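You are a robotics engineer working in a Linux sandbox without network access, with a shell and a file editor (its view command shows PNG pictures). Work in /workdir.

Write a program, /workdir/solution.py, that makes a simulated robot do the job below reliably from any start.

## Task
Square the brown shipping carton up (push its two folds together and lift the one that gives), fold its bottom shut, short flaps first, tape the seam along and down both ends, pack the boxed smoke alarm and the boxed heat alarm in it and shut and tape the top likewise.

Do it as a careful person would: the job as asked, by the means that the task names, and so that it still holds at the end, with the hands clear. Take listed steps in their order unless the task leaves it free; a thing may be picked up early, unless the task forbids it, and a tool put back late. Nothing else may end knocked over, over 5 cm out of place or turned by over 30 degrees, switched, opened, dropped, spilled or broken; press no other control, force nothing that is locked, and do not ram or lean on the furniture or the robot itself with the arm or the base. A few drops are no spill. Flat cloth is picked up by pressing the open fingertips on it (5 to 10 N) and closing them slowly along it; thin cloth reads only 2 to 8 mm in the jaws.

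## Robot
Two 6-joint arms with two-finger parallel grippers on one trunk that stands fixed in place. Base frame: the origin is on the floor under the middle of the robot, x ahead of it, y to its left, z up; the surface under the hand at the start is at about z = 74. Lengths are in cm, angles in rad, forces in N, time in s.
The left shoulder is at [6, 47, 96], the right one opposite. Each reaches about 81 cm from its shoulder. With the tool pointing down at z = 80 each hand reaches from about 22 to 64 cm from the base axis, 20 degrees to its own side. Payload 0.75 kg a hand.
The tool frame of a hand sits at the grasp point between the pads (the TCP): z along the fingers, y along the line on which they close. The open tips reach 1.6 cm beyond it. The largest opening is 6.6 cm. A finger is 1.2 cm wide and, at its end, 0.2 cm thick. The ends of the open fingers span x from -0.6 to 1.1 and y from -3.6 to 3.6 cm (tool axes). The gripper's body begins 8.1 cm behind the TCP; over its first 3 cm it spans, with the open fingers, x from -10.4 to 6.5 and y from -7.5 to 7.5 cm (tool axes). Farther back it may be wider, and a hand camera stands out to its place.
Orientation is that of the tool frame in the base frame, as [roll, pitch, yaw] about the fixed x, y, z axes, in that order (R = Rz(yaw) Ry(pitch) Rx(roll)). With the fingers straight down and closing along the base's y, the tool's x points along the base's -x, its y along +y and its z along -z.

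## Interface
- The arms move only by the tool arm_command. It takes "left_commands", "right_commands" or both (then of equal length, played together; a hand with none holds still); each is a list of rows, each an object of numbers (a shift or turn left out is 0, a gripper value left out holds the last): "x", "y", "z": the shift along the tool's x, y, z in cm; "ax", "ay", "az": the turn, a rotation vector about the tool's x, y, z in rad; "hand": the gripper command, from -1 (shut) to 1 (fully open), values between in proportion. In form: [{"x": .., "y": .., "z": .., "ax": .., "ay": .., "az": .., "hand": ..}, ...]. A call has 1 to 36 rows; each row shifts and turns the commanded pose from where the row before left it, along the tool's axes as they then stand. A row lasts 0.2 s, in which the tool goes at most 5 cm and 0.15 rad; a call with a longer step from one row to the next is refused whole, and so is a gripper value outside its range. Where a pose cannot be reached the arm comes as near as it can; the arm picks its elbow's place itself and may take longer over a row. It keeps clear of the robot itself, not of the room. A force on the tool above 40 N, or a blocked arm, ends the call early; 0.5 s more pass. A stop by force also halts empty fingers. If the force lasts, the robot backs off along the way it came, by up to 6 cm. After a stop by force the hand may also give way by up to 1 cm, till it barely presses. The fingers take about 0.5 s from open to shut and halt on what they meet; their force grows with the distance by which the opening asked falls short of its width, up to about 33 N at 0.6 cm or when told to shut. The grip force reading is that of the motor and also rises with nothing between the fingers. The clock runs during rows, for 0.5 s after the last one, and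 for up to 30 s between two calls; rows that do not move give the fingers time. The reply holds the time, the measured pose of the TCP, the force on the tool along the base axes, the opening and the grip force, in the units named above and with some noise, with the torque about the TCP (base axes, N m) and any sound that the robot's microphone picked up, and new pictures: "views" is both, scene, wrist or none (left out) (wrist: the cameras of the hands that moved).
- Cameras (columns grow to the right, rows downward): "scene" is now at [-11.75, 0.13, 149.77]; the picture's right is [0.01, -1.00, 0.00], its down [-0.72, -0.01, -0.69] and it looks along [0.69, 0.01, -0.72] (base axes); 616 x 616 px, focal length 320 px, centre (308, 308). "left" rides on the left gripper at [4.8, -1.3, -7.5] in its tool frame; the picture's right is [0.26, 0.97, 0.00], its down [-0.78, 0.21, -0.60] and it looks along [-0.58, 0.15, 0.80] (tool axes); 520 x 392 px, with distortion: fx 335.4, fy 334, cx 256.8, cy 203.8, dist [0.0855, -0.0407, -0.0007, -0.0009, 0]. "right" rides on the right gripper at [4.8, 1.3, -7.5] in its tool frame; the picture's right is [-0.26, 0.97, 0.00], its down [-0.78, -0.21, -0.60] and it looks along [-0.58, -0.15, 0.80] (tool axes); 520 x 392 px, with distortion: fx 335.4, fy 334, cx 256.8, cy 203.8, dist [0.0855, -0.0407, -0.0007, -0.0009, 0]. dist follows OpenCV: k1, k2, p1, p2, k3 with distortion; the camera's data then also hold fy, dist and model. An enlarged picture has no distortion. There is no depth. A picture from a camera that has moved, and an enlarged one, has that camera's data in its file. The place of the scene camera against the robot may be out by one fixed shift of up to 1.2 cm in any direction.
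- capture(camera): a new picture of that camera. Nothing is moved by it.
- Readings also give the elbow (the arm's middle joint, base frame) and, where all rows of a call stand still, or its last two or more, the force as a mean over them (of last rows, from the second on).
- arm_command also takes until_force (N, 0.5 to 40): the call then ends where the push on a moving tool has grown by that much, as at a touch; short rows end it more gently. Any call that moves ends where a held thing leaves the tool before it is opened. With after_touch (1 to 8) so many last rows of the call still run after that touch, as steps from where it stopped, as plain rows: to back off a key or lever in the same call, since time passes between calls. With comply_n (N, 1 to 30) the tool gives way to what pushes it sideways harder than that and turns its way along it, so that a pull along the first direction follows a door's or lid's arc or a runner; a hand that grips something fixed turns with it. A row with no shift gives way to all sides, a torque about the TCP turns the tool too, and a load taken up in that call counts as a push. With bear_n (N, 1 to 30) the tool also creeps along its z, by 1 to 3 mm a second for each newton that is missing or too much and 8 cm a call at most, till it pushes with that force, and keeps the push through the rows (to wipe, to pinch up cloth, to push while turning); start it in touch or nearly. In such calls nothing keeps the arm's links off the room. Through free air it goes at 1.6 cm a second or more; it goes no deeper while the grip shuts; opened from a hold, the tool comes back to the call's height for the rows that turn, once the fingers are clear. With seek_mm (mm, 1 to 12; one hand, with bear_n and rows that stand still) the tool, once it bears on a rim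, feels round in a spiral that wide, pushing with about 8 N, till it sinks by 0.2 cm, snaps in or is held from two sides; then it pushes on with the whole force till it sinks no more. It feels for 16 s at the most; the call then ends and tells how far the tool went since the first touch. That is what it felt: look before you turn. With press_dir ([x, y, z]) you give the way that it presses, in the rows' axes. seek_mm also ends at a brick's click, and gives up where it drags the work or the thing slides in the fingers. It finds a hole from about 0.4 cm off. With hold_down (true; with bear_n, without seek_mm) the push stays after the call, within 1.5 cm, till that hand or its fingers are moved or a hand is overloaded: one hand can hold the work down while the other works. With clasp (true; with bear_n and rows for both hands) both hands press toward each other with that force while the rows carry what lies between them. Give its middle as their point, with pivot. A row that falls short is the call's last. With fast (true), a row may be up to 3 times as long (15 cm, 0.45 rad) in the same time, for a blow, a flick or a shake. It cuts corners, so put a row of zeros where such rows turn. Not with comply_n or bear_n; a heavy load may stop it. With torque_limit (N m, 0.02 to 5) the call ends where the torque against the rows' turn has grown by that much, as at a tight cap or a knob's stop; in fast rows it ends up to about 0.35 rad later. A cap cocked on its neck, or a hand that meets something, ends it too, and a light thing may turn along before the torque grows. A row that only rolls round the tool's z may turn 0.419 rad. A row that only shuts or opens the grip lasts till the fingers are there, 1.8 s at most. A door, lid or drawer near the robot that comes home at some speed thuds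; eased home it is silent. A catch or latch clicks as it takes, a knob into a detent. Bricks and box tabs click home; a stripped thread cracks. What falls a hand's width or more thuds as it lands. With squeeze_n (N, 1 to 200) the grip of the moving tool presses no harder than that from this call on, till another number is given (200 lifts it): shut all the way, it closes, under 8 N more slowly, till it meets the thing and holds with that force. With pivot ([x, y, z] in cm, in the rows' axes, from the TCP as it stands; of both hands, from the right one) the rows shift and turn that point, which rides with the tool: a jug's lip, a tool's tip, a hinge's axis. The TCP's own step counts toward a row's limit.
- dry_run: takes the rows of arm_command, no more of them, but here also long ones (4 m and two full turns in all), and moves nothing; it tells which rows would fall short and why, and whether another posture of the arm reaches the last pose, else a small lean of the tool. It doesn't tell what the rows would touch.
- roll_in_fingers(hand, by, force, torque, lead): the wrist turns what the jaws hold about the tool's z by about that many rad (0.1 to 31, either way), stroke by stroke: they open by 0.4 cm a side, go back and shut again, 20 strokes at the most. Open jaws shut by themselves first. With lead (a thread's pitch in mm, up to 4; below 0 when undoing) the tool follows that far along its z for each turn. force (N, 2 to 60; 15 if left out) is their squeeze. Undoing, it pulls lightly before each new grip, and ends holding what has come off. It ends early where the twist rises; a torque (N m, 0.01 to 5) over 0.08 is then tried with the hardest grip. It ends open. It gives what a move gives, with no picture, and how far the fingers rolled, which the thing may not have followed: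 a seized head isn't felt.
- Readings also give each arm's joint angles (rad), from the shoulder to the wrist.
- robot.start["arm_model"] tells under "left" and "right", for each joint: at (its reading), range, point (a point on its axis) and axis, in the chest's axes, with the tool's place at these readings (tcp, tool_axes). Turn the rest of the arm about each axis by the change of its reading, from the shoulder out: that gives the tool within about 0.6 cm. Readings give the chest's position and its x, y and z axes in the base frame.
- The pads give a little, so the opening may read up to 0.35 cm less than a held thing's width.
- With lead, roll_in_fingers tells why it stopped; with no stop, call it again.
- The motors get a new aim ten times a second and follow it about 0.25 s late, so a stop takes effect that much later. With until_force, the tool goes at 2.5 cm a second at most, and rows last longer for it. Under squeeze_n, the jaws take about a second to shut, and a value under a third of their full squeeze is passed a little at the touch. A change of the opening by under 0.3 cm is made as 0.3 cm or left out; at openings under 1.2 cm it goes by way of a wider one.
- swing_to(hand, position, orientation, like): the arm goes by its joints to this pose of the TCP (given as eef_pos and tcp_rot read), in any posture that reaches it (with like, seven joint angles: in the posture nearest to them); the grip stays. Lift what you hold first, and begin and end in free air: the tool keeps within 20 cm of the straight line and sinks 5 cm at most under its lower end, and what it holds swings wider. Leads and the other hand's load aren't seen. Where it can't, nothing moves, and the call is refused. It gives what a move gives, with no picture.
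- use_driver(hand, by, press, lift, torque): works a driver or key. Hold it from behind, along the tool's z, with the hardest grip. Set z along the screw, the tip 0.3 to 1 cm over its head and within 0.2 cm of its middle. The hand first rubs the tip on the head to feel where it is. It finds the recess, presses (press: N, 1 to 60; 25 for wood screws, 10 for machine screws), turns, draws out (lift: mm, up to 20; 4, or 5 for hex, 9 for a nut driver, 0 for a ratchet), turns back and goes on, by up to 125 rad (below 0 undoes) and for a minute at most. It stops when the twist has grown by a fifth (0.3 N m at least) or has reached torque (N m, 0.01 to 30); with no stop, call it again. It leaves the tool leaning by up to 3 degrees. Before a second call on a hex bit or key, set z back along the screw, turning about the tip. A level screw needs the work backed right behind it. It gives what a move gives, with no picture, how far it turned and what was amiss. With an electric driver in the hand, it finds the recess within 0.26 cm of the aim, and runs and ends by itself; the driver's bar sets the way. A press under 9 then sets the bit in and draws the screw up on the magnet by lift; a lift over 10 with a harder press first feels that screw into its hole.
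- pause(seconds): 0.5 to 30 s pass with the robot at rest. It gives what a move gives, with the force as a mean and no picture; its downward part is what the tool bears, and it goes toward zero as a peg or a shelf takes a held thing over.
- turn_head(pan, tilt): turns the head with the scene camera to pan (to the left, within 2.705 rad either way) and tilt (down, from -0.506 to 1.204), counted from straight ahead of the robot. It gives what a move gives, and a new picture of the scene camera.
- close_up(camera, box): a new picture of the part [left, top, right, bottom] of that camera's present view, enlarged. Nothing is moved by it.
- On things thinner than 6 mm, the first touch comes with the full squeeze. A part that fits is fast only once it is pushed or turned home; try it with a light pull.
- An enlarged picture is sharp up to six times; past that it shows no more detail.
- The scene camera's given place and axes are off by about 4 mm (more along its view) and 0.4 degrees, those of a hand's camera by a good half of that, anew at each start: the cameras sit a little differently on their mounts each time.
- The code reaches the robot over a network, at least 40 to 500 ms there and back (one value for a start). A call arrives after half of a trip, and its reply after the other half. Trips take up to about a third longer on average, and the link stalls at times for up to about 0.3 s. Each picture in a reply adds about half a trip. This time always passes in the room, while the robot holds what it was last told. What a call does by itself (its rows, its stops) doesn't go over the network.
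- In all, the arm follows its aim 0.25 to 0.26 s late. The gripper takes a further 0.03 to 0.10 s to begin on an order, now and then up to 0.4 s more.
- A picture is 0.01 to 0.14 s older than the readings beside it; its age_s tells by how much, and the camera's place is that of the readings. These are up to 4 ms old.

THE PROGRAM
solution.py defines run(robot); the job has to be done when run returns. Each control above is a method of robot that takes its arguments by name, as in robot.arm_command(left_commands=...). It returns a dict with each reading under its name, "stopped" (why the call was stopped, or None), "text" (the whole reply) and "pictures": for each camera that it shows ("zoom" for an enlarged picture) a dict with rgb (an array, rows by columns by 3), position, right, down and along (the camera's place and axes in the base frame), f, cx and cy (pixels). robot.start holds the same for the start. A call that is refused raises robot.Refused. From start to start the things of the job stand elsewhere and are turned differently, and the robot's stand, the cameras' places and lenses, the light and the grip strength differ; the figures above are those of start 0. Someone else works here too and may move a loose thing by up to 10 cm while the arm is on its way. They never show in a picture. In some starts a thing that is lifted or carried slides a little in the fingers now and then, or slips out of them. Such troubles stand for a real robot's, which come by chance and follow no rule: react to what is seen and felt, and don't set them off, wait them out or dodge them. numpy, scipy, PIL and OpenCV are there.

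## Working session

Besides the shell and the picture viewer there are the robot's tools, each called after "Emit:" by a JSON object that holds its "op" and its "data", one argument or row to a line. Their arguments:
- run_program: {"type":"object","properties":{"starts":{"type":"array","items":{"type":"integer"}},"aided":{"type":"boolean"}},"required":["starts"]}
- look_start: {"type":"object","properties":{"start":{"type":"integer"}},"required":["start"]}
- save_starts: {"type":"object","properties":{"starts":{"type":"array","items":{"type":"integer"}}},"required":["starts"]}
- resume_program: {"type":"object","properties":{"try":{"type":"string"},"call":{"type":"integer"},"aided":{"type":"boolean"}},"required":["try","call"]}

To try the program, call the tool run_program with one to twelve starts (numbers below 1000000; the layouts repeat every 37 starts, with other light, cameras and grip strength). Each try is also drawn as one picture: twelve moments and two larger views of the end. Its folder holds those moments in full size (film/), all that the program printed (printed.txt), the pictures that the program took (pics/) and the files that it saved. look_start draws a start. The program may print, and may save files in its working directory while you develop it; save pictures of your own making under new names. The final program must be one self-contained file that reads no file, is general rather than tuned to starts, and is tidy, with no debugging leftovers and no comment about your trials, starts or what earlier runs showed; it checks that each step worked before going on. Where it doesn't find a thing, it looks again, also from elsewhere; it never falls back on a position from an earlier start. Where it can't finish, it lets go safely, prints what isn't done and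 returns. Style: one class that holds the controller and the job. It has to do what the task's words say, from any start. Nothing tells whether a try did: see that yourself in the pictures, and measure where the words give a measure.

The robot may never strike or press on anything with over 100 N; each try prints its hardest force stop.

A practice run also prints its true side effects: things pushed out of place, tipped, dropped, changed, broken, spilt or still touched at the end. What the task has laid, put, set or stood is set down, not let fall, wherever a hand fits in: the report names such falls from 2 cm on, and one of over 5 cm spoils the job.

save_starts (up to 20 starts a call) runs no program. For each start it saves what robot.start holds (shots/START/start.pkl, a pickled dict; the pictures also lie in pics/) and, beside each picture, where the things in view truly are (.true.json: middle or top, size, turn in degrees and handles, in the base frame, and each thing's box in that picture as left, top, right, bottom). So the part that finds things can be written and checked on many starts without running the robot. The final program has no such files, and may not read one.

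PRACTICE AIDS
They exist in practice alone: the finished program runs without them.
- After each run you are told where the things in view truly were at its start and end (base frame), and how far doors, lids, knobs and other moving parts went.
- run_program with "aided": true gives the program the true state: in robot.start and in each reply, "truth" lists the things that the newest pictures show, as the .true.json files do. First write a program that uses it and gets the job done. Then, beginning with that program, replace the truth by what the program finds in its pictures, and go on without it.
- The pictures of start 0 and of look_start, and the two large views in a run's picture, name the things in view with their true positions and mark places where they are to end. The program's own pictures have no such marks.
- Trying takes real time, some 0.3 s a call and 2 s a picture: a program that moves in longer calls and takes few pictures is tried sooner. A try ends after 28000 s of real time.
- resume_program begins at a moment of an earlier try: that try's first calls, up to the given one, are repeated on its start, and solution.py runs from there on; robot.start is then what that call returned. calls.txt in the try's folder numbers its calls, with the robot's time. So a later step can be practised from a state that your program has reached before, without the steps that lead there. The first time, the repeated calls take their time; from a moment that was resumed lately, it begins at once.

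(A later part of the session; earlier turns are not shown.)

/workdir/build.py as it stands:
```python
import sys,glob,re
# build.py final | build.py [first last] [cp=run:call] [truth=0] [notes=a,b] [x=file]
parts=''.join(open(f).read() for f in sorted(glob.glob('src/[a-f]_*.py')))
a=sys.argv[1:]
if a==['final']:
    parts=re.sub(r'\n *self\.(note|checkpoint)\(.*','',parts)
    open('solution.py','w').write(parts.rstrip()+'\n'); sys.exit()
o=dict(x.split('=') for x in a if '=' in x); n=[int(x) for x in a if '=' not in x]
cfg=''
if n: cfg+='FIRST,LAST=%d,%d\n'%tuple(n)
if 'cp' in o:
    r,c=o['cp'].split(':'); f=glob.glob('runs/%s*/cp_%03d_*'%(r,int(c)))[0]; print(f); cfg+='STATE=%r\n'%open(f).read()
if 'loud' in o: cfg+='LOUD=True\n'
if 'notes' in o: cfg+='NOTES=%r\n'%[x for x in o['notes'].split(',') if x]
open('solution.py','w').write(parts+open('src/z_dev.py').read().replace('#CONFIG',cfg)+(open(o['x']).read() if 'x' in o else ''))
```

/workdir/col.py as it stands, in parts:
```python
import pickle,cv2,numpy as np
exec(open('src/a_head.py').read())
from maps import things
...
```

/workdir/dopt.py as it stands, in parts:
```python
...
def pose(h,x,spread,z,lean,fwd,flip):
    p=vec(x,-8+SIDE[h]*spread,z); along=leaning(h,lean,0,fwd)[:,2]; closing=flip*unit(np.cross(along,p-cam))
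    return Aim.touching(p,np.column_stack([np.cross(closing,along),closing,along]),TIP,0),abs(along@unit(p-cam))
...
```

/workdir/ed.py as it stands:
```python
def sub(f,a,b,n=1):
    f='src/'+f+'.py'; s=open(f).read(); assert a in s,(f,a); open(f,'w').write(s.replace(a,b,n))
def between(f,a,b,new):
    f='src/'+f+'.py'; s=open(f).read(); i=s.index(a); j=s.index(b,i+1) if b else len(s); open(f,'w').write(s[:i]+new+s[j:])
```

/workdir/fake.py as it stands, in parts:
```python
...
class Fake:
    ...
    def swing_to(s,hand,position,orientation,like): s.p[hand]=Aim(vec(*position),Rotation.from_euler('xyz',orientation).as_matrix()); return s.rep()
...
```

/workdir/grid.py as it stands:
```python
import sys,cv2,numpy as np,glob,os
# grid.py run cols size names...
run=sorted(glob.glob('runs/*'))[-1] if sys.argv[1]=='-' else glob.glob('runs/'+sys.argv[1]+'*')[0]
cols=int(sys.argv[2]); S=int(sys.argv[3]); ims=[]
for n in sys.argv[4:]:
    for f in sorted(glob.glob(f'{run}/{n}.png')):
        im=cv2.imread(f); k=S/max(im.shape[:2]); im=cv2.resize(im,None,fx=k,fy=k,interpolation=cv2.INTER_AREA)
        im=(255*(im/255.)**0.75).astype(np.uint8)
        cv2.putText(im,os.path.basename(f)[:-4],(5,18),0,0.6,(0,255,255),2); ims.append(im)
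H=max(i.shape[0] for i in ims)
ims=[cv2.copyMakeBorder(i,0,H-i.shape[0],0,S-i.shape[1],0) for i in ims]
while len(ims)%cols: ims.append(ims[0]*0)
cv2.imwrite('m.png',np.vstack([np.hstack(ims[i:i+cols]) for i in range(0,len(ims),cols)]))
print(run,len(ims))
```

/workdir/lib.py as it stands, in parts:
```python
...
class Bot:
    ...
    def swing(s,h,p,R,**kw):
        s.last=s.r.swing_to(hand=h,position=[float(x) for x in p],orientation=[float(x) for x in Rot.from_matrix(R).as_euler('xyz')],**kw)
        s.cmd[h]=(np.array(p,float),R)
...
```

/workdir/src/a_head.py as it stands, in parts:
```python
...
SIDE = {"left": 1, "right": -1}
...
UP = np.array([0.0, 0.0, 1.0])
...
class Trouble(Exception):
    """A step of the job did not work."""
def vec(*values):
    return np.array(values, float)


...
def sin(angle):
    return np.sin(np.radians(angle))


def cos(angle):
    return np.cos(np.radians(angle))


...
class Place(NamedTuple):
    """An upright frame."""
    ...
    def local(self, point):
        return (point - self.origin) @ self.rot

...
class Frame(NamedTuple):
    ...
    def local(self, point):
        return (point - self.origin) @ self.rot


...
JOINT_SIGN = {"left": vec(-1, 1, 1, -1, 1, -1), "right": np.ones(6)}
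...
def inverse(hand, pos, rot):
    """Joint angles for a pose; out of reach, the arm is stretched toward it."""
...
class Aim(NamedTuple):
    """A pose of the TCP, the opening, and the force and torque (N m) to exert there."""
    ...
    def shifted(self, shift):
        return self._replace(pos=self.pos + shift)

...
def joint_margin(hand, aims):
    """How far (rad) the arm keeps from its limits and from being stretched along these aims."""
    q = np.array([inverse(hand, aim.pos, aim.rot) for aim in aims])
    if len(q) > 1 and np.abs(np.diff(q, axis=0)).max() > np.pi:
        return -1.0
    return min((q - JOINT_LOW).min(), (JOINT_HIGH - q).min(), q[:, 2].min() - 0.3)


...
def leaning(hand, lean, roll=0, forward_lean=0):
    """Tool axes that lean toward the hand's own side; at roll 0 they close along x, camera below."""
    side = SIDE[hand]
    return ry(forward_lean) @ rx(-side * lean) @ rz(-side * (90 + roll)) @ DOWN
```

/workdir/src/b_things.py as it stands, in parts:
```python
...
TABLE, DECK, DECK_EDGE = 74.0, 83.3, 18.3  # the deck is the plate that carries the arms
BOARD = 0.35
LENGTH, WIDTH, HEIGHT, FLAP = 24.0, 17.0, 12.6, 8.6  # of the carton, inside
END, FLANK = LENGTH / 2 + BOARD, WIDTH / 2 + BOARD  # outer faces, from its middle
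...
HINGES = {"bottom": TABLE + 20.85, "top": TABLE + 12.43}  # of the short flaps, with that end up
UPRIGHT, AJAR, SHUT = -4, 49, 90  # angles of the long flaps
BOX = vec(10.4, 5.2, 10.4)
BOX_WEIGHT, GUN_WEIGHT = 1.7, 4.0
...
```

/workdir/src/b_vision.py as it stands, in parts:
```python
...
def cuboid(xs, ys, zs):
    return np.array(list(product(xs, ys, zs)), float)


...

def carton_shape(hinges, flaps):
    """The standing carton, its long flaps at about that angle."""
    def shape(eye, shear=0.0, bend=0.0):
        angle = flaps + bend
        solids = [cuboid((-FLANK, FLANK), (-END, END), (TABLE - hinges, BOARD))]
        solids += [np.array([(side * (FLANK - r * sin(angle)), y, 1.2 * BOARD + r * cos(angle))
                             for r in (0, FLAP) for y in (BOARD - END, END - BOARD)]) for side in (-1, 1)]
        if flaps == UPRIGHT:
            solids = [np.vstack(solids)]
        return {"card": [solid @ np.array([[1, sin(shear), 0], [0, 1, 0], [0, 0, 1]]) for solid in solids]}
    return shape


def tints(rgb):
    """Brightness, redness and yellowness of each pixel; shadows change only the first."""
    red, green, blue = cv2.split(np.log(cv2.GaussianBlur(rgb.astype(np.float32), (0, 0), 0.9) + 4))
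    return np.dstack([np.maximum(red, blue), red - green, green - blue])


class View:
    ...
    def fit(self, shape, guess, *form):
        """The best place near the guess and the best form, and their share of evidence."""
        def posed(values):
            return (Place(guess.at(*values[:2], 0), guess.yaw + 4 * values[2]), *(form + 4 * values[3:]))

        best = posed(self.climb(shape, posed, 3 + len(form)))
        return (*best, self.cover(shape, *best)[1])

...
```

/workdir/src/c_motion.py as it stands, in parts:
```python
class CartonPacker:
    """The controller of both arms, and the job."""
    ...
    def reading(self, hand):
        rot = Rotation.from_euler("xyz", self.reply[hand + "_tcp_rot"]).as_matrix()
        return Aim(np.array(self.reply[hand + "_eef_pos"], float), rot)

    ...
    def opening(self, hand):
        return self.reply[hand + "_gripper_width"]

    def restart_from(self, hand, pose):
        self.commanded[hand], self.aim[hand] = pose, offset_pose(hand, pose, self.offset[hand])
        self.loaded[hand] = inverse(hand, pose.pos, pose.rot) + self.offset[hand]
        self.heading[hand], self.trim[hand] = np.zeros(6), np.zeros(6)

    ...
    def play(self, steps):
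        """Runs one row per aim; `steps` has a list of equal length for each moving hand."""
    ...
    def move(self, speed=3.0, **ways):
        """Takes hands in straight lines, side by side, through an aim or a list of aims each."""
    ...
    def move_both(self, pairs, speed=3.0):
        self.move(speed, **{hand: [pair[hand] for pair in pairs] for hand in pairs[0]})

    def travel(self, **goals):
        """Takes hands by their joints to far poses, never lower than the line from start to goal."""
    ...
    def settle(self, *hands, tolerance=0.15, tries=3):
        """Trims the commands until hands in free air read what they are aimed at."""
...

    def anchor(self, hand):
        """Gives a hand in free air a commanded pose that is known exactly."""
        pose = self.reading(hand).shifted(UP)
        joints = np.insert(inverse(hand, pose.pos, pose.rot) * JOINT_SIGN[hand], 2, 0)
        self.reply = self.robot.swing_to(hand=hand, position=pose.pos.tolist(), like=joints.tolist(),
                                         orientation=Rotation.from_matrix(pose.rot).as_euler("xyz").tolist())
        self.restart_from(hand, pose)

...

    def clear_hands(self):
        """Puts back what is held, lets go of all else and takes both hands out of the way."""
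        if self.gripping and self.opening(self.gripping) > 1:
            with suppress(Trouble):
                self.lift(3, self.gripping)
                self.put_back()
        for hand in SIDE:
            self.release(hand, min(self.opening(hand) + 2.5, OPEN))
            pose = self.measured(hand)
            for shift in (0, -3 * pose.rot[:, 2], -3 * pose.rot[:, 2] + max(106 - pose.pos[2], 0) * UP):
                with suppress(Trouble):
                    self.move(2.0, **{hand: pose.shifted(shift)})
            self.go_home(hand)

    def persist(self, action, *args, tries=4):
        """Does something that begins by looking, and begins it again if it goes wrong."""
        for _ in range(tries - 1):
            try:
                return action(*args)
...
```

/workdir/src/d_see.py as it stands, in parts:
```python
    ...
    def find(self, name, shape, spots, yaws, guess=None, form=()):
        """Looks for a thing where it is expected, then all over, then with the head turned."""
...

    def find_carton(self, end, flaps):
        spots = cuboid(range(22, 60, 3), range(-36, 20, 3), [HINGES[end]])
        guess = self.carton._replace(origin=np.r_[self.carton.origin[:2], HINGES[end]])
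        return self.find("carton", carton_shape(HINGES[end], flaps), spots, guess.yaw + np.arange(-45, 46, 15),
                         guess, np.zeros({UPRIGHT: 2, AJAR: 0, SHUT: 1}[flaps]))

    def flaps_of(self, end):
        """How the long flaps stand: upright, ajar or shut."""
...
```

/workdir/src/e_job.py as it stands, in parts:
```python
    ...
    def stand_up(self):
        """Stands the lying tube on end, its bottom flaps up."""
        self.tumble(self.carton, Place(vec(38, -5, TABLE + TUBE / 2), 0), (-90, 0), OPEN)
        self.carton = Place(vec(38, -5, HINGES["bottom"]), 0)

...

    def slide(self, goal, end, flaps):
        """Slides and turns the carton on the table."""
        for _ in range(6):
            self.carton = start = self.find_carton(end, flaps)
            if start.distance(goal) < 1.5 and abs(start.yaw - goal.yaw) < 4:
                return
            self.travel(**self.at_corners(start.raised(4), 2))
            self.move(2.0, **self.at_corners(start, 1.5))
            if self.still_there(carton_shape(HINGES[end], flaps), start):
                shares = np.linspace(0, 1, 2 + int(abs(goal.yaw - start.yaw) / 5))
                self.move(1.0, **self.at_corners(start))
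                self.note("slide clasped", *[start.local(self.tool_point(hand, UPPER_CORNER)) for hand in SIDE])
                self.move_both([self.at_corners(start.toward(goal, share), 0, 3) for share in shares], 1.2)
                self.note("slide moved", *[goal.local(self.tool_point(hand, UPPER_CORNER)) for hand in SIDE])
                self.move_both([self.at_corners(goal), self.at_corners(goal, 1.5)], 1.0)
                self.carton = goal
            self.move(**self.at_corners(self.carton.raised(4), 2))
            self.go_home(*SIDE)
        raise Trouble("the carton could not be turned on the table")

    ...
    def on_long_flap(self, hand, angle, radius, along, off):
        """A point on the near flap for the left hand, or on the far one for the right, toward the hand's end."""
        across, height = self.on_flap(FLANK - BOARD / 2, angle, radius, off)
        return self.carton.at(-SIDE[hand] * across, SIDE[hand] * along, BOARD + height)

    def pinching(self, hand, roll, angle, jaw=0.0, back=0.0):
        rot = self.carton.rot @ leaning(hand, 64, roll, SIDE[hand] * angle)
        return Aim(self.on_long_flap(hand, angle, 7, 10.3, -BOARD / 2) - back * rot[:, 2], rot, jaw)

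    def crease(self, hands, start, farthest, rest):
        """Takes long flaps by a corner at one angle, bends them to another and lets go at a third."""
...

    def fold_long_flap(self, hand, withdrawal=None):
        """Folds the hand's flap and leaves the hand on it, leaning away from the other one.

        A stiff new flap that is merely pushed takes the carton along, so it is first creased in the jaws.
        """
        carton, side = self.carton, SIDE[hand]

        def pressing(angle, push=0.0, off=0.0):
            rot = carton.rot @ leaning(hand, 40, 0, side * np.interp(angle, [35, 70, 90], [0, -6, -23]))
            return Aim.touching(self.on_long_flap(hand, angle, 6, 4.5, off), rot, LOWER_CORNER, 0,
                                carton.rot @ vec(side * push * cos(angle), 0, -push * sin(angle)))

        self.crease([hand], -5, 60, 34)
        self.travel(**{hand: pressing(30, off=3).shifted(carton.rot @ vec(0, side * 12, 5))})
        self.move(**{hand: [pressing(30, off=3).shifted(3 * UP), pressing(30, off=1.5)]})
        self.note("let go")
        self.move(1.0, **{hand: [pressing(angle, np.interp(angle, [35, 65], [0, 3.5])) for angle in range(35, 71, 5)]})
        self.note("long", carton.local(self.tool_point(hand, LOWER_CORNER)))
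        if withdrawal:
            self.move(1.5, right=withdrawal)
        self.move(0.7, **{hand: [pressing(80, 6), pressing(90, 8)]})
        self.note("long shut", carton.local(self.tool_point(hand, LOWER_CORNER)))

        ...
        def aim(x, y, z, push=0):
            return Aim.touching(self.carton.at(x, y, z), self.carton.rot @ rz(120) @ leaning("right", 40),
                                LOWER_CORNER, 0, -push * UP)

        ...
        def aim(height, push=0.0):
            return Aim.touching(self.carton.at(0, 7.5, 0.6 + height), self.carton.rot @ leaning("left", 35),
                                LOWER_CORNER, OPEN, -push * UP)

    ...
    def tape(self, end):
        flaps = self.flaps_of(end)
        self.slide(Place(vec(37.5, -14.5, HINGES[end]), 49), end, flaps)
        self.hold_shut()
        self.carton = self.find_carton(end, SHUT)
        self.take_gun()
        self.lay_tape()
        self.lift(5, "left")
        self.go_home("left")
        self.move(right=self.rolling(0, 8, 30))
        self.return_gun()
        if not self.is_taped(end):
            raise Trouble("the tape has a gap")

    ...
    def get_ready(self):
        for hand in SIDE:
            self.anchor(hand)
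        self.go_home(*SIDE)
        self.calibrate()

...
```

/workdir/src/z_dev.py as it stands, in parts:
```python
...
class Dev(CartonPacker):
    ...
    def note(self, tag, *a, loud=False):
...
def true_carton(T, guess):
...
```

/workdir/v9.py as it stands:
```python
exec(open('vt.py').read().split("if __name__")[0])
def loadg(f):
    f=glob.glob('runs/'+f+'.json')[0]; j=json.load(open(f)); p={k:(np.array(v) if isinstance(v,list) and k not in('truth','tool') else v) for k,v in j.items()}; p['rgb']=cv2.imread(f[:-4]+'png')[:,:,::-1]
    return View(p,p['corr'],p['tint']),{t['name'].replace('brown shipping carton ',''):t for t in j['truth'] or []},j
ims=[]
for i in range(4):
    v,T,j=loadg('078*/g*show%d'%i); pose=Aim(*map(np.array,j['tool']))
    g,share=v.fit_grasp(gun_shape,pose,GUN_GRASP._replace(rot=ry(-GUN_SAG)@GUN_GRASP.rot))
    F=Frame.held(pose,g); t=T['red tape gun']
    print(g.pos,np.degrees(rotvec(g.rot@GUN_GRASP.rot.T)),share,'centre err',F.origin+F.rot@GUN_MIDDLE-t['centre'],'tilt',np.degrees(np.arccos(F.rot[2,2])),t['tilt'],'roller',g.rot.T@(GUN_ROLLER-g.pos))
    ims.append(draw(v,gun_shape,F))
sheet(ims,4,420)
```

Emit:
{"op": "resume_program", "data": {
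  "try": "083_start5",
  "call": 194,
  "aided": true
}}

```text
start 5: the program ran to its end; ended at 733 s after 144 calls; force stops 0; side effects: shipper right top is still touched; sh smoke is still touched; sh heat is still touched; picture: runs/090_start5/film.png
truly, at the start (base frame, cm): brown shipping carton middle [34.3, -24.0, 74.2], turned -62.0 degrees; boxed smoke alarm middle [30.8, 4.6, 79.2], turned 70.0 degrees; brown shipping carton inside top [29.3, -26.7, 82.8], turned -62.0 degrees; boxed heat alarm middle [48.6, 4.4, 79.2], turned 162.0 degrees; brown shipping carton back wall middle [42.3, -39.0, 75.2], turned to 178.0 degrees (shut 90.0, open 0.0); brown shipping carton back bottom flap middle [32.9, -44.0, 75.2], turned to 0.0 degrees (shut 90.0, open 0.0); brown shipping carton back top flap middle [51.7, -34.1, 75.2], turned to -0.0 degrees (shut 90.0, open 0.0); brown shipping carton left top flap middle [41.7, -16.1, 74.9], turned to 0.0 degrees (shut 90.0, open 0.0); red tape gun middle [42.4, -63.8, 76.9], turned 5.0 degrees; brown shipping carton left wall middle [32.7, -20.9, 74.9], turned to 2.0 degrees (shut 90.0, open 0.0); brown shipping carton front bottom flap middle [24.9, -29.0, 74.2], turned to 0.0 degrees (shut 90.0, open 0.0); brown shipping carton front top flap middle [43.7, -19.0, 74.2], turned to 0.0 degrees (shut 90.0, open 0.0); brown shipping carton left bottom flap middle [23.6, -25.7, 74.9], turned to 0.0 degrees (shut 90.0, open 0.0); carton leaflet middle [72.3, -32.0, 87.3], turned -100.0 degrees
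truly, at the end (base frame, cm): brown shipping carton middle [45.2, 5.7, 80.5], turned -37.0 degrees; boxed smoke alarm middle [-2.1, 0.2, 88.5], turned -91.0 degrees; boxed heat alarm middle [9.0, -0.1, 88.5], turned -90.0 degrees; brown shipping carton right top flap middle [49.6, -8.4, 90.7], turned to 6.8 degrees (shut 90.0, open 0.0); brown shipping carton right wall middle [50.0, -8.7, 80.5], turned to 88.4 degrees (shut 90.0, open 0.0); brown shipping carton back top flap middle [35.3, -8.5, 91.1], turned to 1.0 degrees (shut 90.0, open 0.0); brown shipping carton front top flap middle [45.2, 5.7, 91.2], turned to -1.3 degrees (shut 90.0, open 0.0); brown shipping carton left top flap middle [30.8, 5.5, 90.7], turned to 6.9 degrees (shut 90.0, open 0.0); brown shipping carton right bottom flap middle [46.5, -6.2, 74.6], turned to 89.7 degrees (shut 90.0, open 0.0); brown shipping carton back wall middle [35.2, -8.5, 80.5], turned to 91.6 degrees (shut 90.0, open 0.0); brown shipping carton back bottom flap middle [37.8, -5.1, 74.2], turned to 89.8 degrees (shut 90.0, open 0.0); brown shipping carton front bottom flap middle [42.7, 2.2, 74.2], turned to 89.9 degrees (shut 90.0, open 0.0); brown shipping carton left bottom flap middle [34.0, 3.4, 74.6], turned to 89.7 degrees (shut 90.0, open 0.0); brown shipping carton left wall middle [30.4, 5.8, 80.5], turned to 88.4 degrees (shut 90.0, open 0.0); carton leaflet middle [72.3, -32.0, 87.3], turned -100.0 degrees
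truly, parts that move: brown shipping carton back wall turns from 90 (shut) to 0 (open) degrees: 178 at the start, 91.3 to 178 on the way, 91.6 at the end; brown shipping carton back bottom flap turns from 90 (shut) to 0 (open) degrees: 0 at the start, 0 to 90.3 on the way, 89.8 at the end; brown shipping carton back top flap turns from 90 (shut) to 0 (open) degrees: -0 at the start, -2.6 to 1.9 on the way, 1 at the end; brown shipping carton left top flap turns from 90 (shut) to 0 (open) degrees: 0 at the start, 0 to 19 on the way, 6.9 at the end; brown shipping carton left wall turns from 90 (shut) to 0 (open) degrees: 2 at the start, 2 to 88.7 on the way, 88.4 at the end; brown shipping carton front bottom flap turns from 90 (shut) to 0 (open) degrees: 0 at the start, 0 to 90.2 on the way, 89.9 at the end; brown shipping carton front top flap turns from 90 (shut) to 0 (open) degrees: 0 at the start, -1.8 to 1.7 on the way, -1.3 at the end; brown shipping carton left bottom flap turns from 90 (shut) to 0 (open) degrees: 0 at the start, 0 to 90 on the way, 89.7 at the end
293 retry spread_long_flaps a long flap was missed  | (39.2 -5.9 80.5|26) wall 88 B 90 90 90 90 T 6 7 0 1
311 retry spread_long_flaps the right hand cannot reach [53. -9. 94.]  | (39.5 -6.1 80.5|32) wall 88 B 90 90 90 90 T 12 10 -1 1
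332 retry spread_long_flaps a long flap was missed  | (40.2 -1.4 80.5|52) wall 88 B 90 90 90 90 T 7 6 -1 1
  TEXT 337 left hand out of reach, approached as far as the arm can: row 1 (row 1: joint 4 at its end (1 is at the shoulder); short by 0.7 cm and 0.07 rad)
FAILED Trouble('a pose was out of reach') ['pack:866', 'persist:631', 'clear_hands:622', 'go_home:607', 'travel:549', 'play:498', 'after_stop:509']
338 failed  | (40.2 -1.4 80.5|53) wall 88 B 90 90 90 90 T 7 7 -1 1
```

```bash
cd /workdir && cat runs/090_start5/log.txt | grep -v " roll " | cut -c1-170 | sed -n 1,42p;  python3 grid.py 090 3 490 'g2[789]*' | tail -1
```

```text
== 194 t=395 5 taping the bottom
196 q flaps [403, 566, 568]  
197 seen carton (38.1 -7.2 94.8|-1) 0.94  ERR 0.11 0.32 1.1 | (38.0 -7.5 88.9|-2) wall 89 B 88 88 52 47 T - -0 - -
200 still (38.1 -7.2 94.8|-1) (38.0 -7.1 94.8|-2) 559.21 565.66 0.93  
201 slide clasped [ 5.82 10.84 -2.37] [ -5.97 -11.19  -2.26]  
202 slide moved [ 5.96 10.66 -2.24] [ -5.86 -10.58  -2.37]  
206 seen carton (37.8 -14.6 94.8|49) 0.92  ERR 0.31 0.30 1.4 | (37.5 -14.9 88.9|47) wall 89 B 88 88 52 47 T - -0 0 -
209 held shut [-0.17  7.44  0.73]  | (37.5 -14.9 88.9|47) wall 89 B 90 90 89 90 T 0 -0 1 0
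210 seen carton (37.6 -14.4 94.8|48) 0.69  ERR 0.13 0.53 0.5 | (37.5 -14.9 88.9|47) wall 89 B 90 90 89 90 T 0 -0 1 0
212 seen tape gun (42.7 -63.1 74.0|6) 0.93  ERR 0.27 0.66 0.9
216 still (42.7 -63.1 74.0|6) (42.6 -63.1 74.0|6) 169.66 169.80 0.93  
223 gun held [-4.72 -1.69  2.54] [ 0.   -7.09 -0.  ] 0.51  
236 on top  | (37.5 -14.9 88.9|48) wall 88 B 90 90 90 90 T 0 -0 1 0 gun x -0.2 tilt 90
244 far edge  | (37.5 -14.9 88.9|48) wall 88 B 90 90 90 90 T 0 -0 1 0 gun x -1.1 tilt 92
260 seen carton (37.8 -14.5 94.8|48) 0.96  ERR 0.25 0.40 0.3 | (37.5 -14.9 88.9|48) wall 88 B 90 90 90 90 T - -0 1 -
261 taped 1.00  
== 261 t=551 6 turning the carton back
262 seen carton (37.7 -14.5 94.8|48) 0.96  ERR 0.22 0.40 0.4 | (37.5 -14.9 88.9|48) wall 88 B 90 90 90 90 T - -0 1 -
265 still (37.7 -14.5 94.8|48) (37.9 -14.7 94.8|49) 530.96 532.27 0.91  
266 slide clasped [ 5.92 10.97 -2.5 ] [ -6.04 -10.99  -2.3 ]  
267 slide moved [ 5.3  10.49 -2.56] [ -5.82 -10.99  -2.04]  
271 seen carton (37.6 -5.3 94.8|2) 0.96  ERR -0.02 0.43 0.7 | (37.6 -5.7 88.9|2) wall 88 B 90 90 90 90 T - -0 - -
== 271 t=573 7 turning the carton over
272 seen carton (37.7 -5.3 94.8|2) 0.96  ERR 0.00 0.45 0.5 | (37.6 -5.7 88.9|2) wall 88 B 90 90 90 90 T - -0 - -
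282 aloft  | (38.5 -5.4 90.8|-1) wall 88 B 90 90 90 90 T 0 -0 0 1
== 286 t=623 8 packing the alarms
287 seen carton (38.7 -5.2 86.4|-0) 0.92  ERR 0.03 0.23 0.9 | (38.6 -5.4 80.5|-1) wall - B - - - - T 0 -0 0 1
292 pinched [0.0, 0.0]  
293 retry spread_long_flaps a long flap was missed  | (39.2 -5.9 80.5|26) wall 88 B 90 90 90 90 T 6 7 0 1
304 seen carton (39.1 -4.4 86.4|28) 0.89  ERR 0.01 0.59 0.8 | (39.1 -5.0 80.5|27) wall - B - - - - T 6 6 - 1
310 pinched [0.31, 0.36]  
311 retry spread_long_flaps the right hand cannot reach [53. -9. 94.]  | (39.5 -6.1 80.5|32) wall 88 B 90 90 90 90 T 12 10 -1 1
323 seen carton (38.2 -2.9 86.4|24) 0.88  ERR 0.02 0.52 0.2 | (38.1 -3.4 80.5|24) wall - B - - - - T 7 6 - -1
331 pinched [0.0, 0.0]  
332 retry spread_long_flaps a long flap was missed  | (40.2 -1.4 80.5|52) wall 88 B 90 90 90 90 T 7 6 -1 1
  TEXT 337 left hand out of reach, approached as far as the arm can: row 1 (row 1: joint 4 at its end (1 is at the shoulder); short by 0.7 cm and 0.07 rad)
FAILED Trouble('a pose was out of reach') ['pack:866', 'persist:631', 'clear_hands:622', 'go_home:607', 'travel:549', 'play:498', 'after_stop:509']
338 failed  | (40.2 -1.4 80.5|53) wall 88 B 90 90 90 90 T 7 7 -1 1
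runs/090_start5 6
```

View /workdir/m.png

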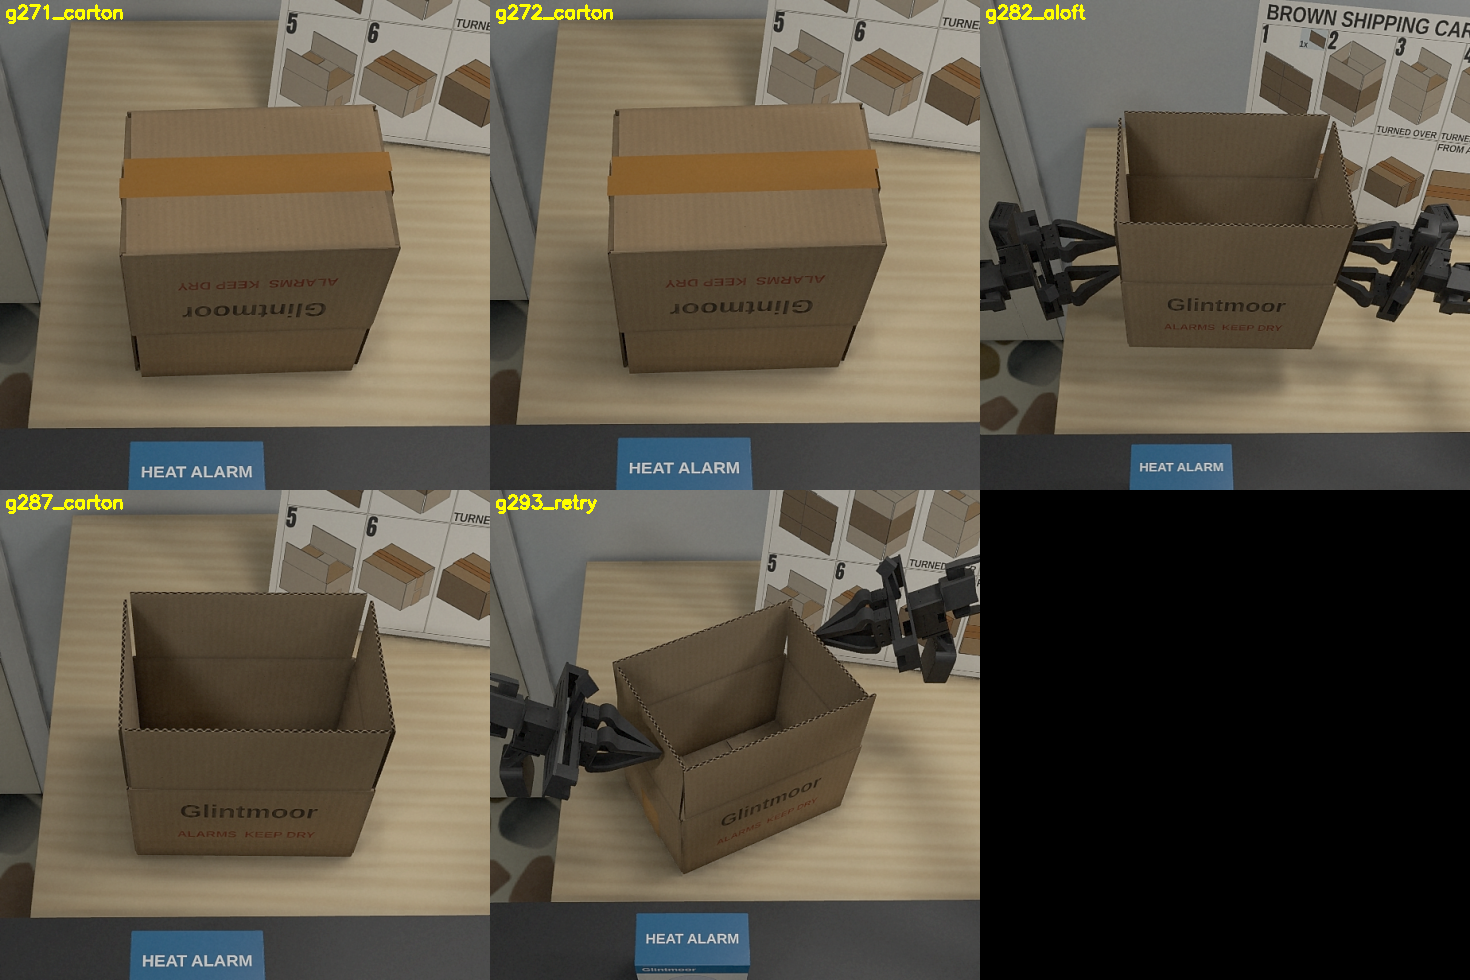

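```bash
cd /workdir && cat > /tmp/p.py <<'E'
import sys; sys.path.insert(0,'/workdir')
from ed import *
between('e_job','    def pinching','    def fold_long_flap','''    def crease(self, pinches, start, farthest, rest):
        """Takes long flaps at one angle, bends them to another and lets go at a third.

        A hand's pinch is given by how far along the seam it is, and by the hand's lean and roll.
        """
        def at(angle, jaw=0.0, back=0.0):
            aims = {}
            for hand, (along, lean, roll) in pinches.items():
                rot = self.carton.rot @ leaning(hand, lean, roll, SIDE[hand] * angle)
                aims[hand] = Aim(self.on_long_flap(hand, angle, 7, along, -BOARD / 2) - back * rot[:, 2], rot, jaw)
            return aims

        self.travel(**{hand: aim.shifted(5 * UP) for hand, aim in at(start, 6, 7).items()})
        self.move(**at(start, 6, 5))
        self.settle(*pinches)
        self.move(1.5, **at(start, 6))
        self.play({hand: [aim] * 3 for hand, aim in at(start).items()})
        self.note("pinched", [self.opening(hand) for hand in pinches])
        if not all(0.12 < self.opening(hand) < 0.6 for hand in pinches):
            raise Trouble("a long flap was missed")
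        self.move_both([at(angle) for angle in np.r_[np.linspace(start, farthest, 10), np.linspace(farthest, rest, 4)]], 1.2)
        self.play({hand: [aim] * 3 for hand, aim in at(rest, 3).items()})
        self.move(2.0, **at(rest, 3, 6))

    def spread_long_flaps(self, end):
        """Bends them outward, so that they stand in the way of neither a box nor the short flaps."""
        self.carton = self.find_carton(end, UPRIGHT)
        self.crease({hand: (7, 30, 0) for hand in SIDE}, 0, -23, -9)
        self.go_home(*SIDE)
        self.note("spread")

''')
sub('e_job','self.crease([hand], -5, 60, 34)','self.crease({hand: (10.3, 64, 90 - 90 * side)}, -5, 60, 34)')
between('c_motion','    def anchor','    def clear_hands','''    def swing(self, hand, pose):
        """Takes a hand in free air to a pose by the robot's own means, after which its command is known exactly."""
        joints = np.insert(inverse(hand, pose.pos, pose.rot) * JOINT_SIGN[hand], 2, 0)
        self.reply = self.robot.swing_to(hand=hand, position=pose.pos.tolist(), like=joints.tolist(),
                                         orientation=Rotation.from_matrix(pose.rot).as_euler("xyz").tolist())
        self.restart_from(hand, pose)

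    def go_home(self, *hands):
        for hand in hands:
            self.trim[hand] = np.zeros(6)
        self.travel(**{hand: HOME[hand] for hand in hands})

''')
sub('c_motion','''            self.go_home(hand)

    def persist''','''            try:
                self.go_home(hand)
            except Trouble:
                self.swing(hand, HOME[hand])

    def persist''')
sub('e_job','self.anchor(hand)','self.swing(hand, self.reading(hand).shifted(UP))')
s=open('src/a_head.py').read().rstrip()+'''


HOME = {hand: Aim(vec(30, side * 40, 112), leaning(hand, 20, -60)) for hand, side in SIDE.items()}
'''
open('src/a_head.py','w').write(s)
E
python3 /tmp/p.py; cat > k5.py <<'E'
import glob
exec(''.join(open(f).read() for f in sorted(glob.glob('src/[a-e]_*.py'))))
np.set_printoptions(precision=2,suppress=True,linewidth=170)
J=CartonPacker.__new__(CartonPacker)
for x,y,a in ((38,-5,0),(39.5,-4,4),(36.5,-6,-4)):
  J.carton=Place(vec(x,y,HINGES['top']),a)
  for hand in SIDE:
    ms=[]
    for angle,back,h in((0,7,5),(0,0,0),(-23,0,0),(-9,6,0)):
        rot = J.carton.rot @ leaning(hand, 30, 0, SIDE[hand] * angle)
        ms.append(joint_margin(hand,[Aim(J.on_long_flap(hand, angle, 7, 7, -BOARD / 2) - back * rot[:, 2]+h*UP, rot)]))
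    print(x,hand,np.array(ms))
E
python3 k5.py; cat > vc2.py <<'E'
exec(open('v9.py').read().split("ims=[]")[0])
fs=sorted(sum([glob.glob('runs/%s*/g*_carton.json'%r) for r in sys.argv[1:]],[]))
for f in fs:
    v,T,j=loadg(f[5:-5]); p=Place(np.array(j['place'][:3]),j['place'][3]); t=true_carton(T,p); t=Place(np.r_[t.origin[:2],p.origin[2]],t.yaw)
    end='bottom' if p.origin[2]>90 else 'top'
    a=np.mean([T[n]['now'] for n in ('front %s flap'%end,'back %s flap'%end) if n in T] or [0])
    if not 30<a<70: continue
    o=[]
    for fl,form in((AJAR,[]),(SHUT,[]),(SHUT,[0.])):
        r=v.fit(carton_shape(p.origin[2],fl),Place(t.origin+vec(1,-1,0),t.yaw+3),*form); o.append(np.r_[t.local(r[0].origin)[:2],r[0].yaw-t.yaw])
    print(f[5:-12],*o)
E
python3 vc2.py 083 088 090
```

```text
38 left [0.96 0.66 0.33 0.63]
38 right [0.86 0.74 0.39 0.68]
39.5 left [0.94 0.64 0.35 0.62]
39.5 right [ 0.69  0.63 -0.1   0.53]
36.5 left [0.99 0.69 0.31 0.65]
36.5 right [0.95 0.84 0.55 0.81]
083_start5/g195 [0.13 0.69 0.08] [ 0.15  0.5  -0.02] [0.09 0.34 1.  ]
083_start5/g202 [ 0.42 -0.11  1.63] [ 0.4  -0.17  1.81] [ 0.44 -0.4   2.03]
083_start5/g204 [ 0.36 -0.11  1.8 ] [ 0.45 -0.34  1.59] [ 0.46 -0.29  1.7 ]
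083_start5/g211 [ 0.39 -0.18  1.38] [ 0.43 -0.35  1.28] [ 0.53 -1.35  1.91]
083_start5/g213 [ 0.37 -0.08  1.44] [ 0.41 -0.29  1.39] [ 0.47 -0.97  1.67]
083_start5/g220 [0.3  0.04 1.99] [ 0.33 -0.05  1.9 ] [ 0.37 -0.09  1.56]
083_start5/g227 [ 0.33 -0.05  1.89] [ 0.3  -0.06  1.8 ] [0.34 0.11 1.31]
088_start5/g196 [0.16 0.59 0.43] [ 0.16  0.48 -0.04] [0.06 0.34 1.  ]
088_start5/g207 [ 0.46 -0.23  1.85] [ 0.5  -0.28  1.76] [ 0.5  -0.3   1.83]
090_start5/g197 [0.19 0.64 0.21] [ 0.12  0.47 -0.14] [0.1  0.35 1.07]
090_start5/g206 [ 0.46 -0.24  1.87] [ 0.49 -0.3   2.03] [ 0.53 -0.4   2.03]
```

```bash
cd /workdir && cat > /tmp/p.py <<'E'
import sys,re; sys.path.insert(0,'/workdir')
from ed import *
between('b_vision','def carton_shape','def tints','''def carton_shape(hinges, is_open):
    """The standing carton; its walls may be a little out of square, and its open long flaps bent."""
    def shape(eye, shear=0.0, bend=0.0):
        points = cuboid((-FLANK, FLANK), (-END, END), (TABLE - hinges, 1.2 * BOARD))
        if is_open:
            rim = FLANK - FLAP * sin(bend - 4)
            points = np.vstack([points, cuboid((-rim, rim), (BOARD - END, END - BOARD), [BOARD + FLAP * cos(bend - 4)])])
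        return {"card": [points @ np.array([[1, sin(shear), 0], [0, 1, 0], [0, 0, 1]])]}
    return shape


''')
between('d_see','    def find_carton',None,'''    def find_carton(self, end, is_open=False):
        spots = cuboid(range(22, 60, 3), range(-36, 20, 3), [HINGES[end]])
        guess = self.carton._replace(origin=np.r_[self.carton.origin[:2], HINGES[end]])
        self.carton = self.find("carton", carton_shape(HINGES[end], is_open), spots, guess.yaw + np.arange(-45, 46, 15),
                                guess, np.zeros(1 + is_open))
        return self.carton
''')
sub('b_things','UPRIGHT, AJAR, SHUT = -4, 49, 90  # angles of the long flaps\n','')
s=open('src/e_job.py').read()
s=s.replace('self.carton = start = self.find_carton(end, flaps)','start = self.find_carton(end)').replace('self.carton = self.find_carton','self.find_carton')
s=s.replace(', UPRIGHT)',', is_open=True)').replace(', SHUT)',')').replace('def slide(self, goal, end, flaps)','def slide(self, goal, end)').replace('carton_shape(HINGES[end], flaps)','carton_shape(HINGES[end], False)')
s=s.replace('        flaps = self.flaps_of(end)\n','').replace('49), end, flaps)','49), end)').replace('vec(38, -5, ','vec(37.5, -5, ').replace('0, -23, -9)','0, -22, -9)')
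open('src/e_job.py','w').write(s)
E
python3 /tmp/p.py; grep -n "AJAR\|SHUT\b\|UPRIGHT\|flaps)" src/*.py; python3 build.py 7 10 cp=090_start5:271 notes=aloft,over,on,far,spread,wedge,long,held,folded
```

```text
runs/090_start5/cp_271_7_turning_the_carton_over.b64
```

Emit:
{"op": "resume_program", "data": {
  "try": "090_start5",
  "call": 271,
  "aided": true
}}

```text
start 5: the program ran to its end; ended at 983 s after 188 calls; force stops 0; side effects: none; picture: runs/091_start5/film.png
truly, at the start (base frame, cm): brown shipping carton middle [34.3, -24.0, 74.2], turned -62.0 degrees; boxed smoke alarm middle [30.8, 4.6, 79.2], turned 70.0 degrees; brown shipping carton inside top [29.3, -26.7, 82.8], turned -62.0 degrees; boxed heat alarm middle [48.6, 4.4, 79.2], turned 162.0 degrees; brown shipping carton back wall middle [42.3, -39.0, 75.2], turned to 178.0 degrees (shut 90.0, open 0.0); brown shipping carton back bottom flap middle [32.9, -44.0, 75.2], turned to 0.0 degrees (shut 90.0, open 0.0); brown shipping carton back top flap middle [51.7, -34.1, 75.2], turned to -0.0 degrees (shut 90.0, open 0.0); brown shipping carton left top flap middle [41.7, -16.1, 74.9], turned to 0.0 degrees (shut 90.0, open 0.0); red tape gun middle [42.4, -63.8, 76.9], turned 5.0 degrees; brown shipping carton left wall middle [32.7, -20.9, 74.9], turned to 2.0 degrees (shut 90.0, open 0.0); brown shipping carton front bottom flap middle [24.9, -29.0, 74.2], turned to 0.0 degrees (shut 90.0, open 0.0); brown shipping carton front top flap middle [43.7, -19.0, 74.2], turned to 0.0 degrees (shut 90.0, open 0.0); brown shipping carton left bottom flap middle [23.6, -25.7, 74.9], turned to 0.0 degrees (shut 90.0, open 0.0); carton leaflet middle [72.3, -32.0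, 87.3], turned -100.0 degrees
truly, at the end (base frame, cm): brown shipping carton middle [43.5, -8.4, 80.5], turned -44.0 degrees; brown shipping carton back top flap middle [34.8, -18.1, 86.8], turned to 90.2 degrees (shut 90.0, open 0.0); brown shipping carton right top flap middle [43.3, -20.3, 86.4], turned to 90.0 degrees (shut 90.0, open 0.0); brown shipping carton back wall middle [31.8, -21.2, 80.5], turned to 91.4 degrees (shut 90.0, open 0.0); brown shipping carton right wall middle [46.4, -23.2, 80.5], turned to 88.6 degrees (shut 90.0, open 0.0); brown shipping carton front top flap middle [40.5, -11.5, 86.8], turned to 90.3 degrees (shut 90.0, open 0.0); brown shipping carton left top flap middle [32.0, -9.3, 86.4], turned to 90.0 degrees (shut 90.0, open 0.0); brown shipping carton back bottom flap middle [34.8, -18.1, 74.2], turned to 90.0 degrees (shut 90.0, open 0.0); brown shipping carton right bottom flap middle [43.3, -20.3, 74.5], turned to 89.7 degrees (shut 90.0, open 0.0); red tape gun middle [43.5, -63.7, 76.9], turned 4.0 degrees
truly, parts that move: brown shipping carton back wall turns from 90 (shut) to 0 (open) degrees: 178 at the start, 91.3 to 178 on the way, 91.4 at the end; brown shipping carton back bottom flap turns from 90 (shut) to 0 (open) degrees: 0 at the start, 0 to 90.3 on the way, 90 at the end; brown shipping carton back top flap turns from 90 (shut) to 0 (open) degrees: -0 at the start, -6.7 to 90.3 on the way, 90.2 at the end; brown shipping carton left top flap turns from 90 (shut) to 0 (open) degrees: 0 at the start, 0 to 97.9 on the way, 90 at the end; brown shipping carton left wall turns from 90 (shut) to 0 (open) degrees: 2 at the start, 2 to 88.7 on the way, 88.6 at the end; brown shipping carton front bottom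 flap turns from 90 (shut) to 0 (open) degrees: 0 at the start, 0 to 90.2 on the way, 90 at the end; brown shipping carton front top flap turns from 90 (shut) to 0 (open) degrees: 0 at the start, -9.2 to 90.3 on the way, 90.3 at the end; brown shipping carton left bottom flap turns from 90 (shut) to 0 (open) degrees: 0 at the start, 0 to 90 on the way, 89.7 at the end
459 end  | (37.6 -14.8 80.5|46) wall - B - 90 - 90 T 90 90 90 90
```

```bash
cd /workdir
cat runs/091_start5/log.txt | grep -v " roll \|still" | cut -c1-150;  python3 grid.py 091 3 490 'g*spread' 'g*folded' 'g459*' | tail -1; python3 build.py notes=x
```

```text
== 271 t=574 7 turning the carton over
273 seen carton (37.6 -5.3 94.8|2) 0.96  ERR -0.02 0.45 0.6 | (37.6 -5.7 88.9|2) wall 88 B 90 90 90 90 T - -0 - -
284 aloft  | (38.1 -5.5 91.0|-1) wall 88 B 90 90 90 90 T 0 -0 0 1
== 288 t=625 8 packing the alarms
289 seen carton (38.2 -5.2 86.4|0) 0.92  ERR 0.03 0.17 0.7 | (38.2 -5.4 80.5|-1) wall - B - - - - T 0 -0 0 1
293 pinched [0.27, 0.25]  
298 spread  | (38.1 -5.2 80.5|-1) wall - B - - - - T 0 -0 -5 -2
300 seen smoke alarm (-2.1 0.3 83.3|89) 0.89  ERR -0.01 0.14 0.1
302 seen heat alarm (9.0 0.1 83.3|90) 0.86  ERR -0.02 0.22 0.2
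303 seen carton (38.2 -5.0 86.4|0) 0.89  ERR 0.08 0.27 0.7 | (38.1 -5.2 80.5|-1) wall - B - - - - T 0 -0 -5 -2
305 seen heat alarm (9.0 0.1 83.3|90) 0.86  ERR -0.02 0.21 0.2
316 over [38.28  0.77 95.57]  | (38.1 -5.3 80.5|-1) wall 88 B 90 90 90 90 T 0 -0 -5 -2
325 seen carton (38.2 -5.0 86.4|0) 0.79  ERR 0.07 0.09 0.8 | (38.1 -5.1 80.5|-1) wall - B - - - - T 0 -0 -5 -2
327 seen smoke alarm (-2.1 0.3 83.3|89) 0.89  ERR -0.02 0.14 0.0
338 over [38.16 -9.06 95.62]  | (38.1 -5.2 80.5|-1) wall 88 B 90 90 90 90 T 0 -0 -5 -2
== 344 t=726 9 folding the top shut
345 seen carton (38.3 -4.7 86.4|0) 0.82  ERR 0.18 0.39 0.7 | (38.1 -5.1 80.5|-1) wall - B - - - - T 0 -0 -5 -2
351 short  
355 released  
358 wedge [ 4.26  4.95 -0.58]  | (38.1 -5.2 80.5|-1) wall 88 B 90 90 90 90 T 96 98 -5 -2
363 pinched [0.27]  
368 let go  
370 long [-3.45  3.87  2.48]  | (38.1 -5.3 80.5|-1) wall 88 B 90 90 90 90 T 96 98 -5 72
373 long shut [-2.6   3.91  0.74]  | (38.2 -5.4 80.5|-1) wall 88 B 90 90 90 90 T 90 90 -5 90
379 pinched [0.24]  
384 let go  
386 long [ 3.54 -4.51  3.07]  | (38.2 -5.5 80.5|-1) wall 88 B 90 90 90 90 T 90 90 66 90
388 long shut [ 2.96 -4.58  0.66]  | (38.2 -5.5 80.5|-1) wall 88 B 90 90 90 90 T 90 90 90 90
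391 folded  | (38.2 -5.4 80.5|-2) wall - B - - - - T - 89 47 53
== 391 t=825 10 taping the top
392 seen carton (38.1 -5.2 86.4|-1) 0.92  ERR -0.11 0.22 0.9 | (38.2 -5.4 80.5|-2) wall - B - - - - T - 89 47 53
396 slide clasped [ 5.77 11.   -2.53] [ -5.96 -11.01  -2.28]  
397 slide moved [ 6.22 10.75 -2.31] [ -5.91 -10.64  -2.34]  
401 seen carton (37.8 -14.5 86.4|48) 0.90  ERR 0.19 0.35 1.6 | (37.6 -14.8 80.5|46) wall - B - 90 - 90 T 88 88 46 53
404 held shut [-0.02  7.38  0.77]  | (37.6 -14.8 80.5|46) wall 88 B 90 90 90 90 T 90 90 90 89
405 seen carton (37.5 -14.2 86.4|47) 0.63  ERR -0.07 0.63 0.6 | (37.6 -14.8 80.5|46) wall 88 B 90 90 90 90 T 90 90 90 89
407 seen tape gun (43.0 -63.3 74.0|4) 0.93  ERR 0.28 0.66 1.4
421 gun held [-4.84 -1.69  2.77] [ 0.   -8.33 -0.  ] 0.53  
433 on top  | (37.6 -14.8 80.5|46) wall 89 B 90 90 90 90 T 90 90 90 90 gun x -0.2 tilt 90
441 far edge  | (37.6 -14.8 80.5|46) wall 89 B 90 90 90 90 T 90 90 90 90 gun x -1.4 tilt 92
457 seen carton (37.6 -14.3 86.4|47) 0.96  ERR -0.05 0.47 1.0 | (37.6 -14.8 80.5|46) wall - B - 90 - 90 T 90 90 90 90
458 taped 1.00  
== 458 t=981 11 end
459 end  | (37.6 -14.8 80.5|46) wall - B - 90 - 90 T 90 90 90 90
runs/091_start5 3
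```

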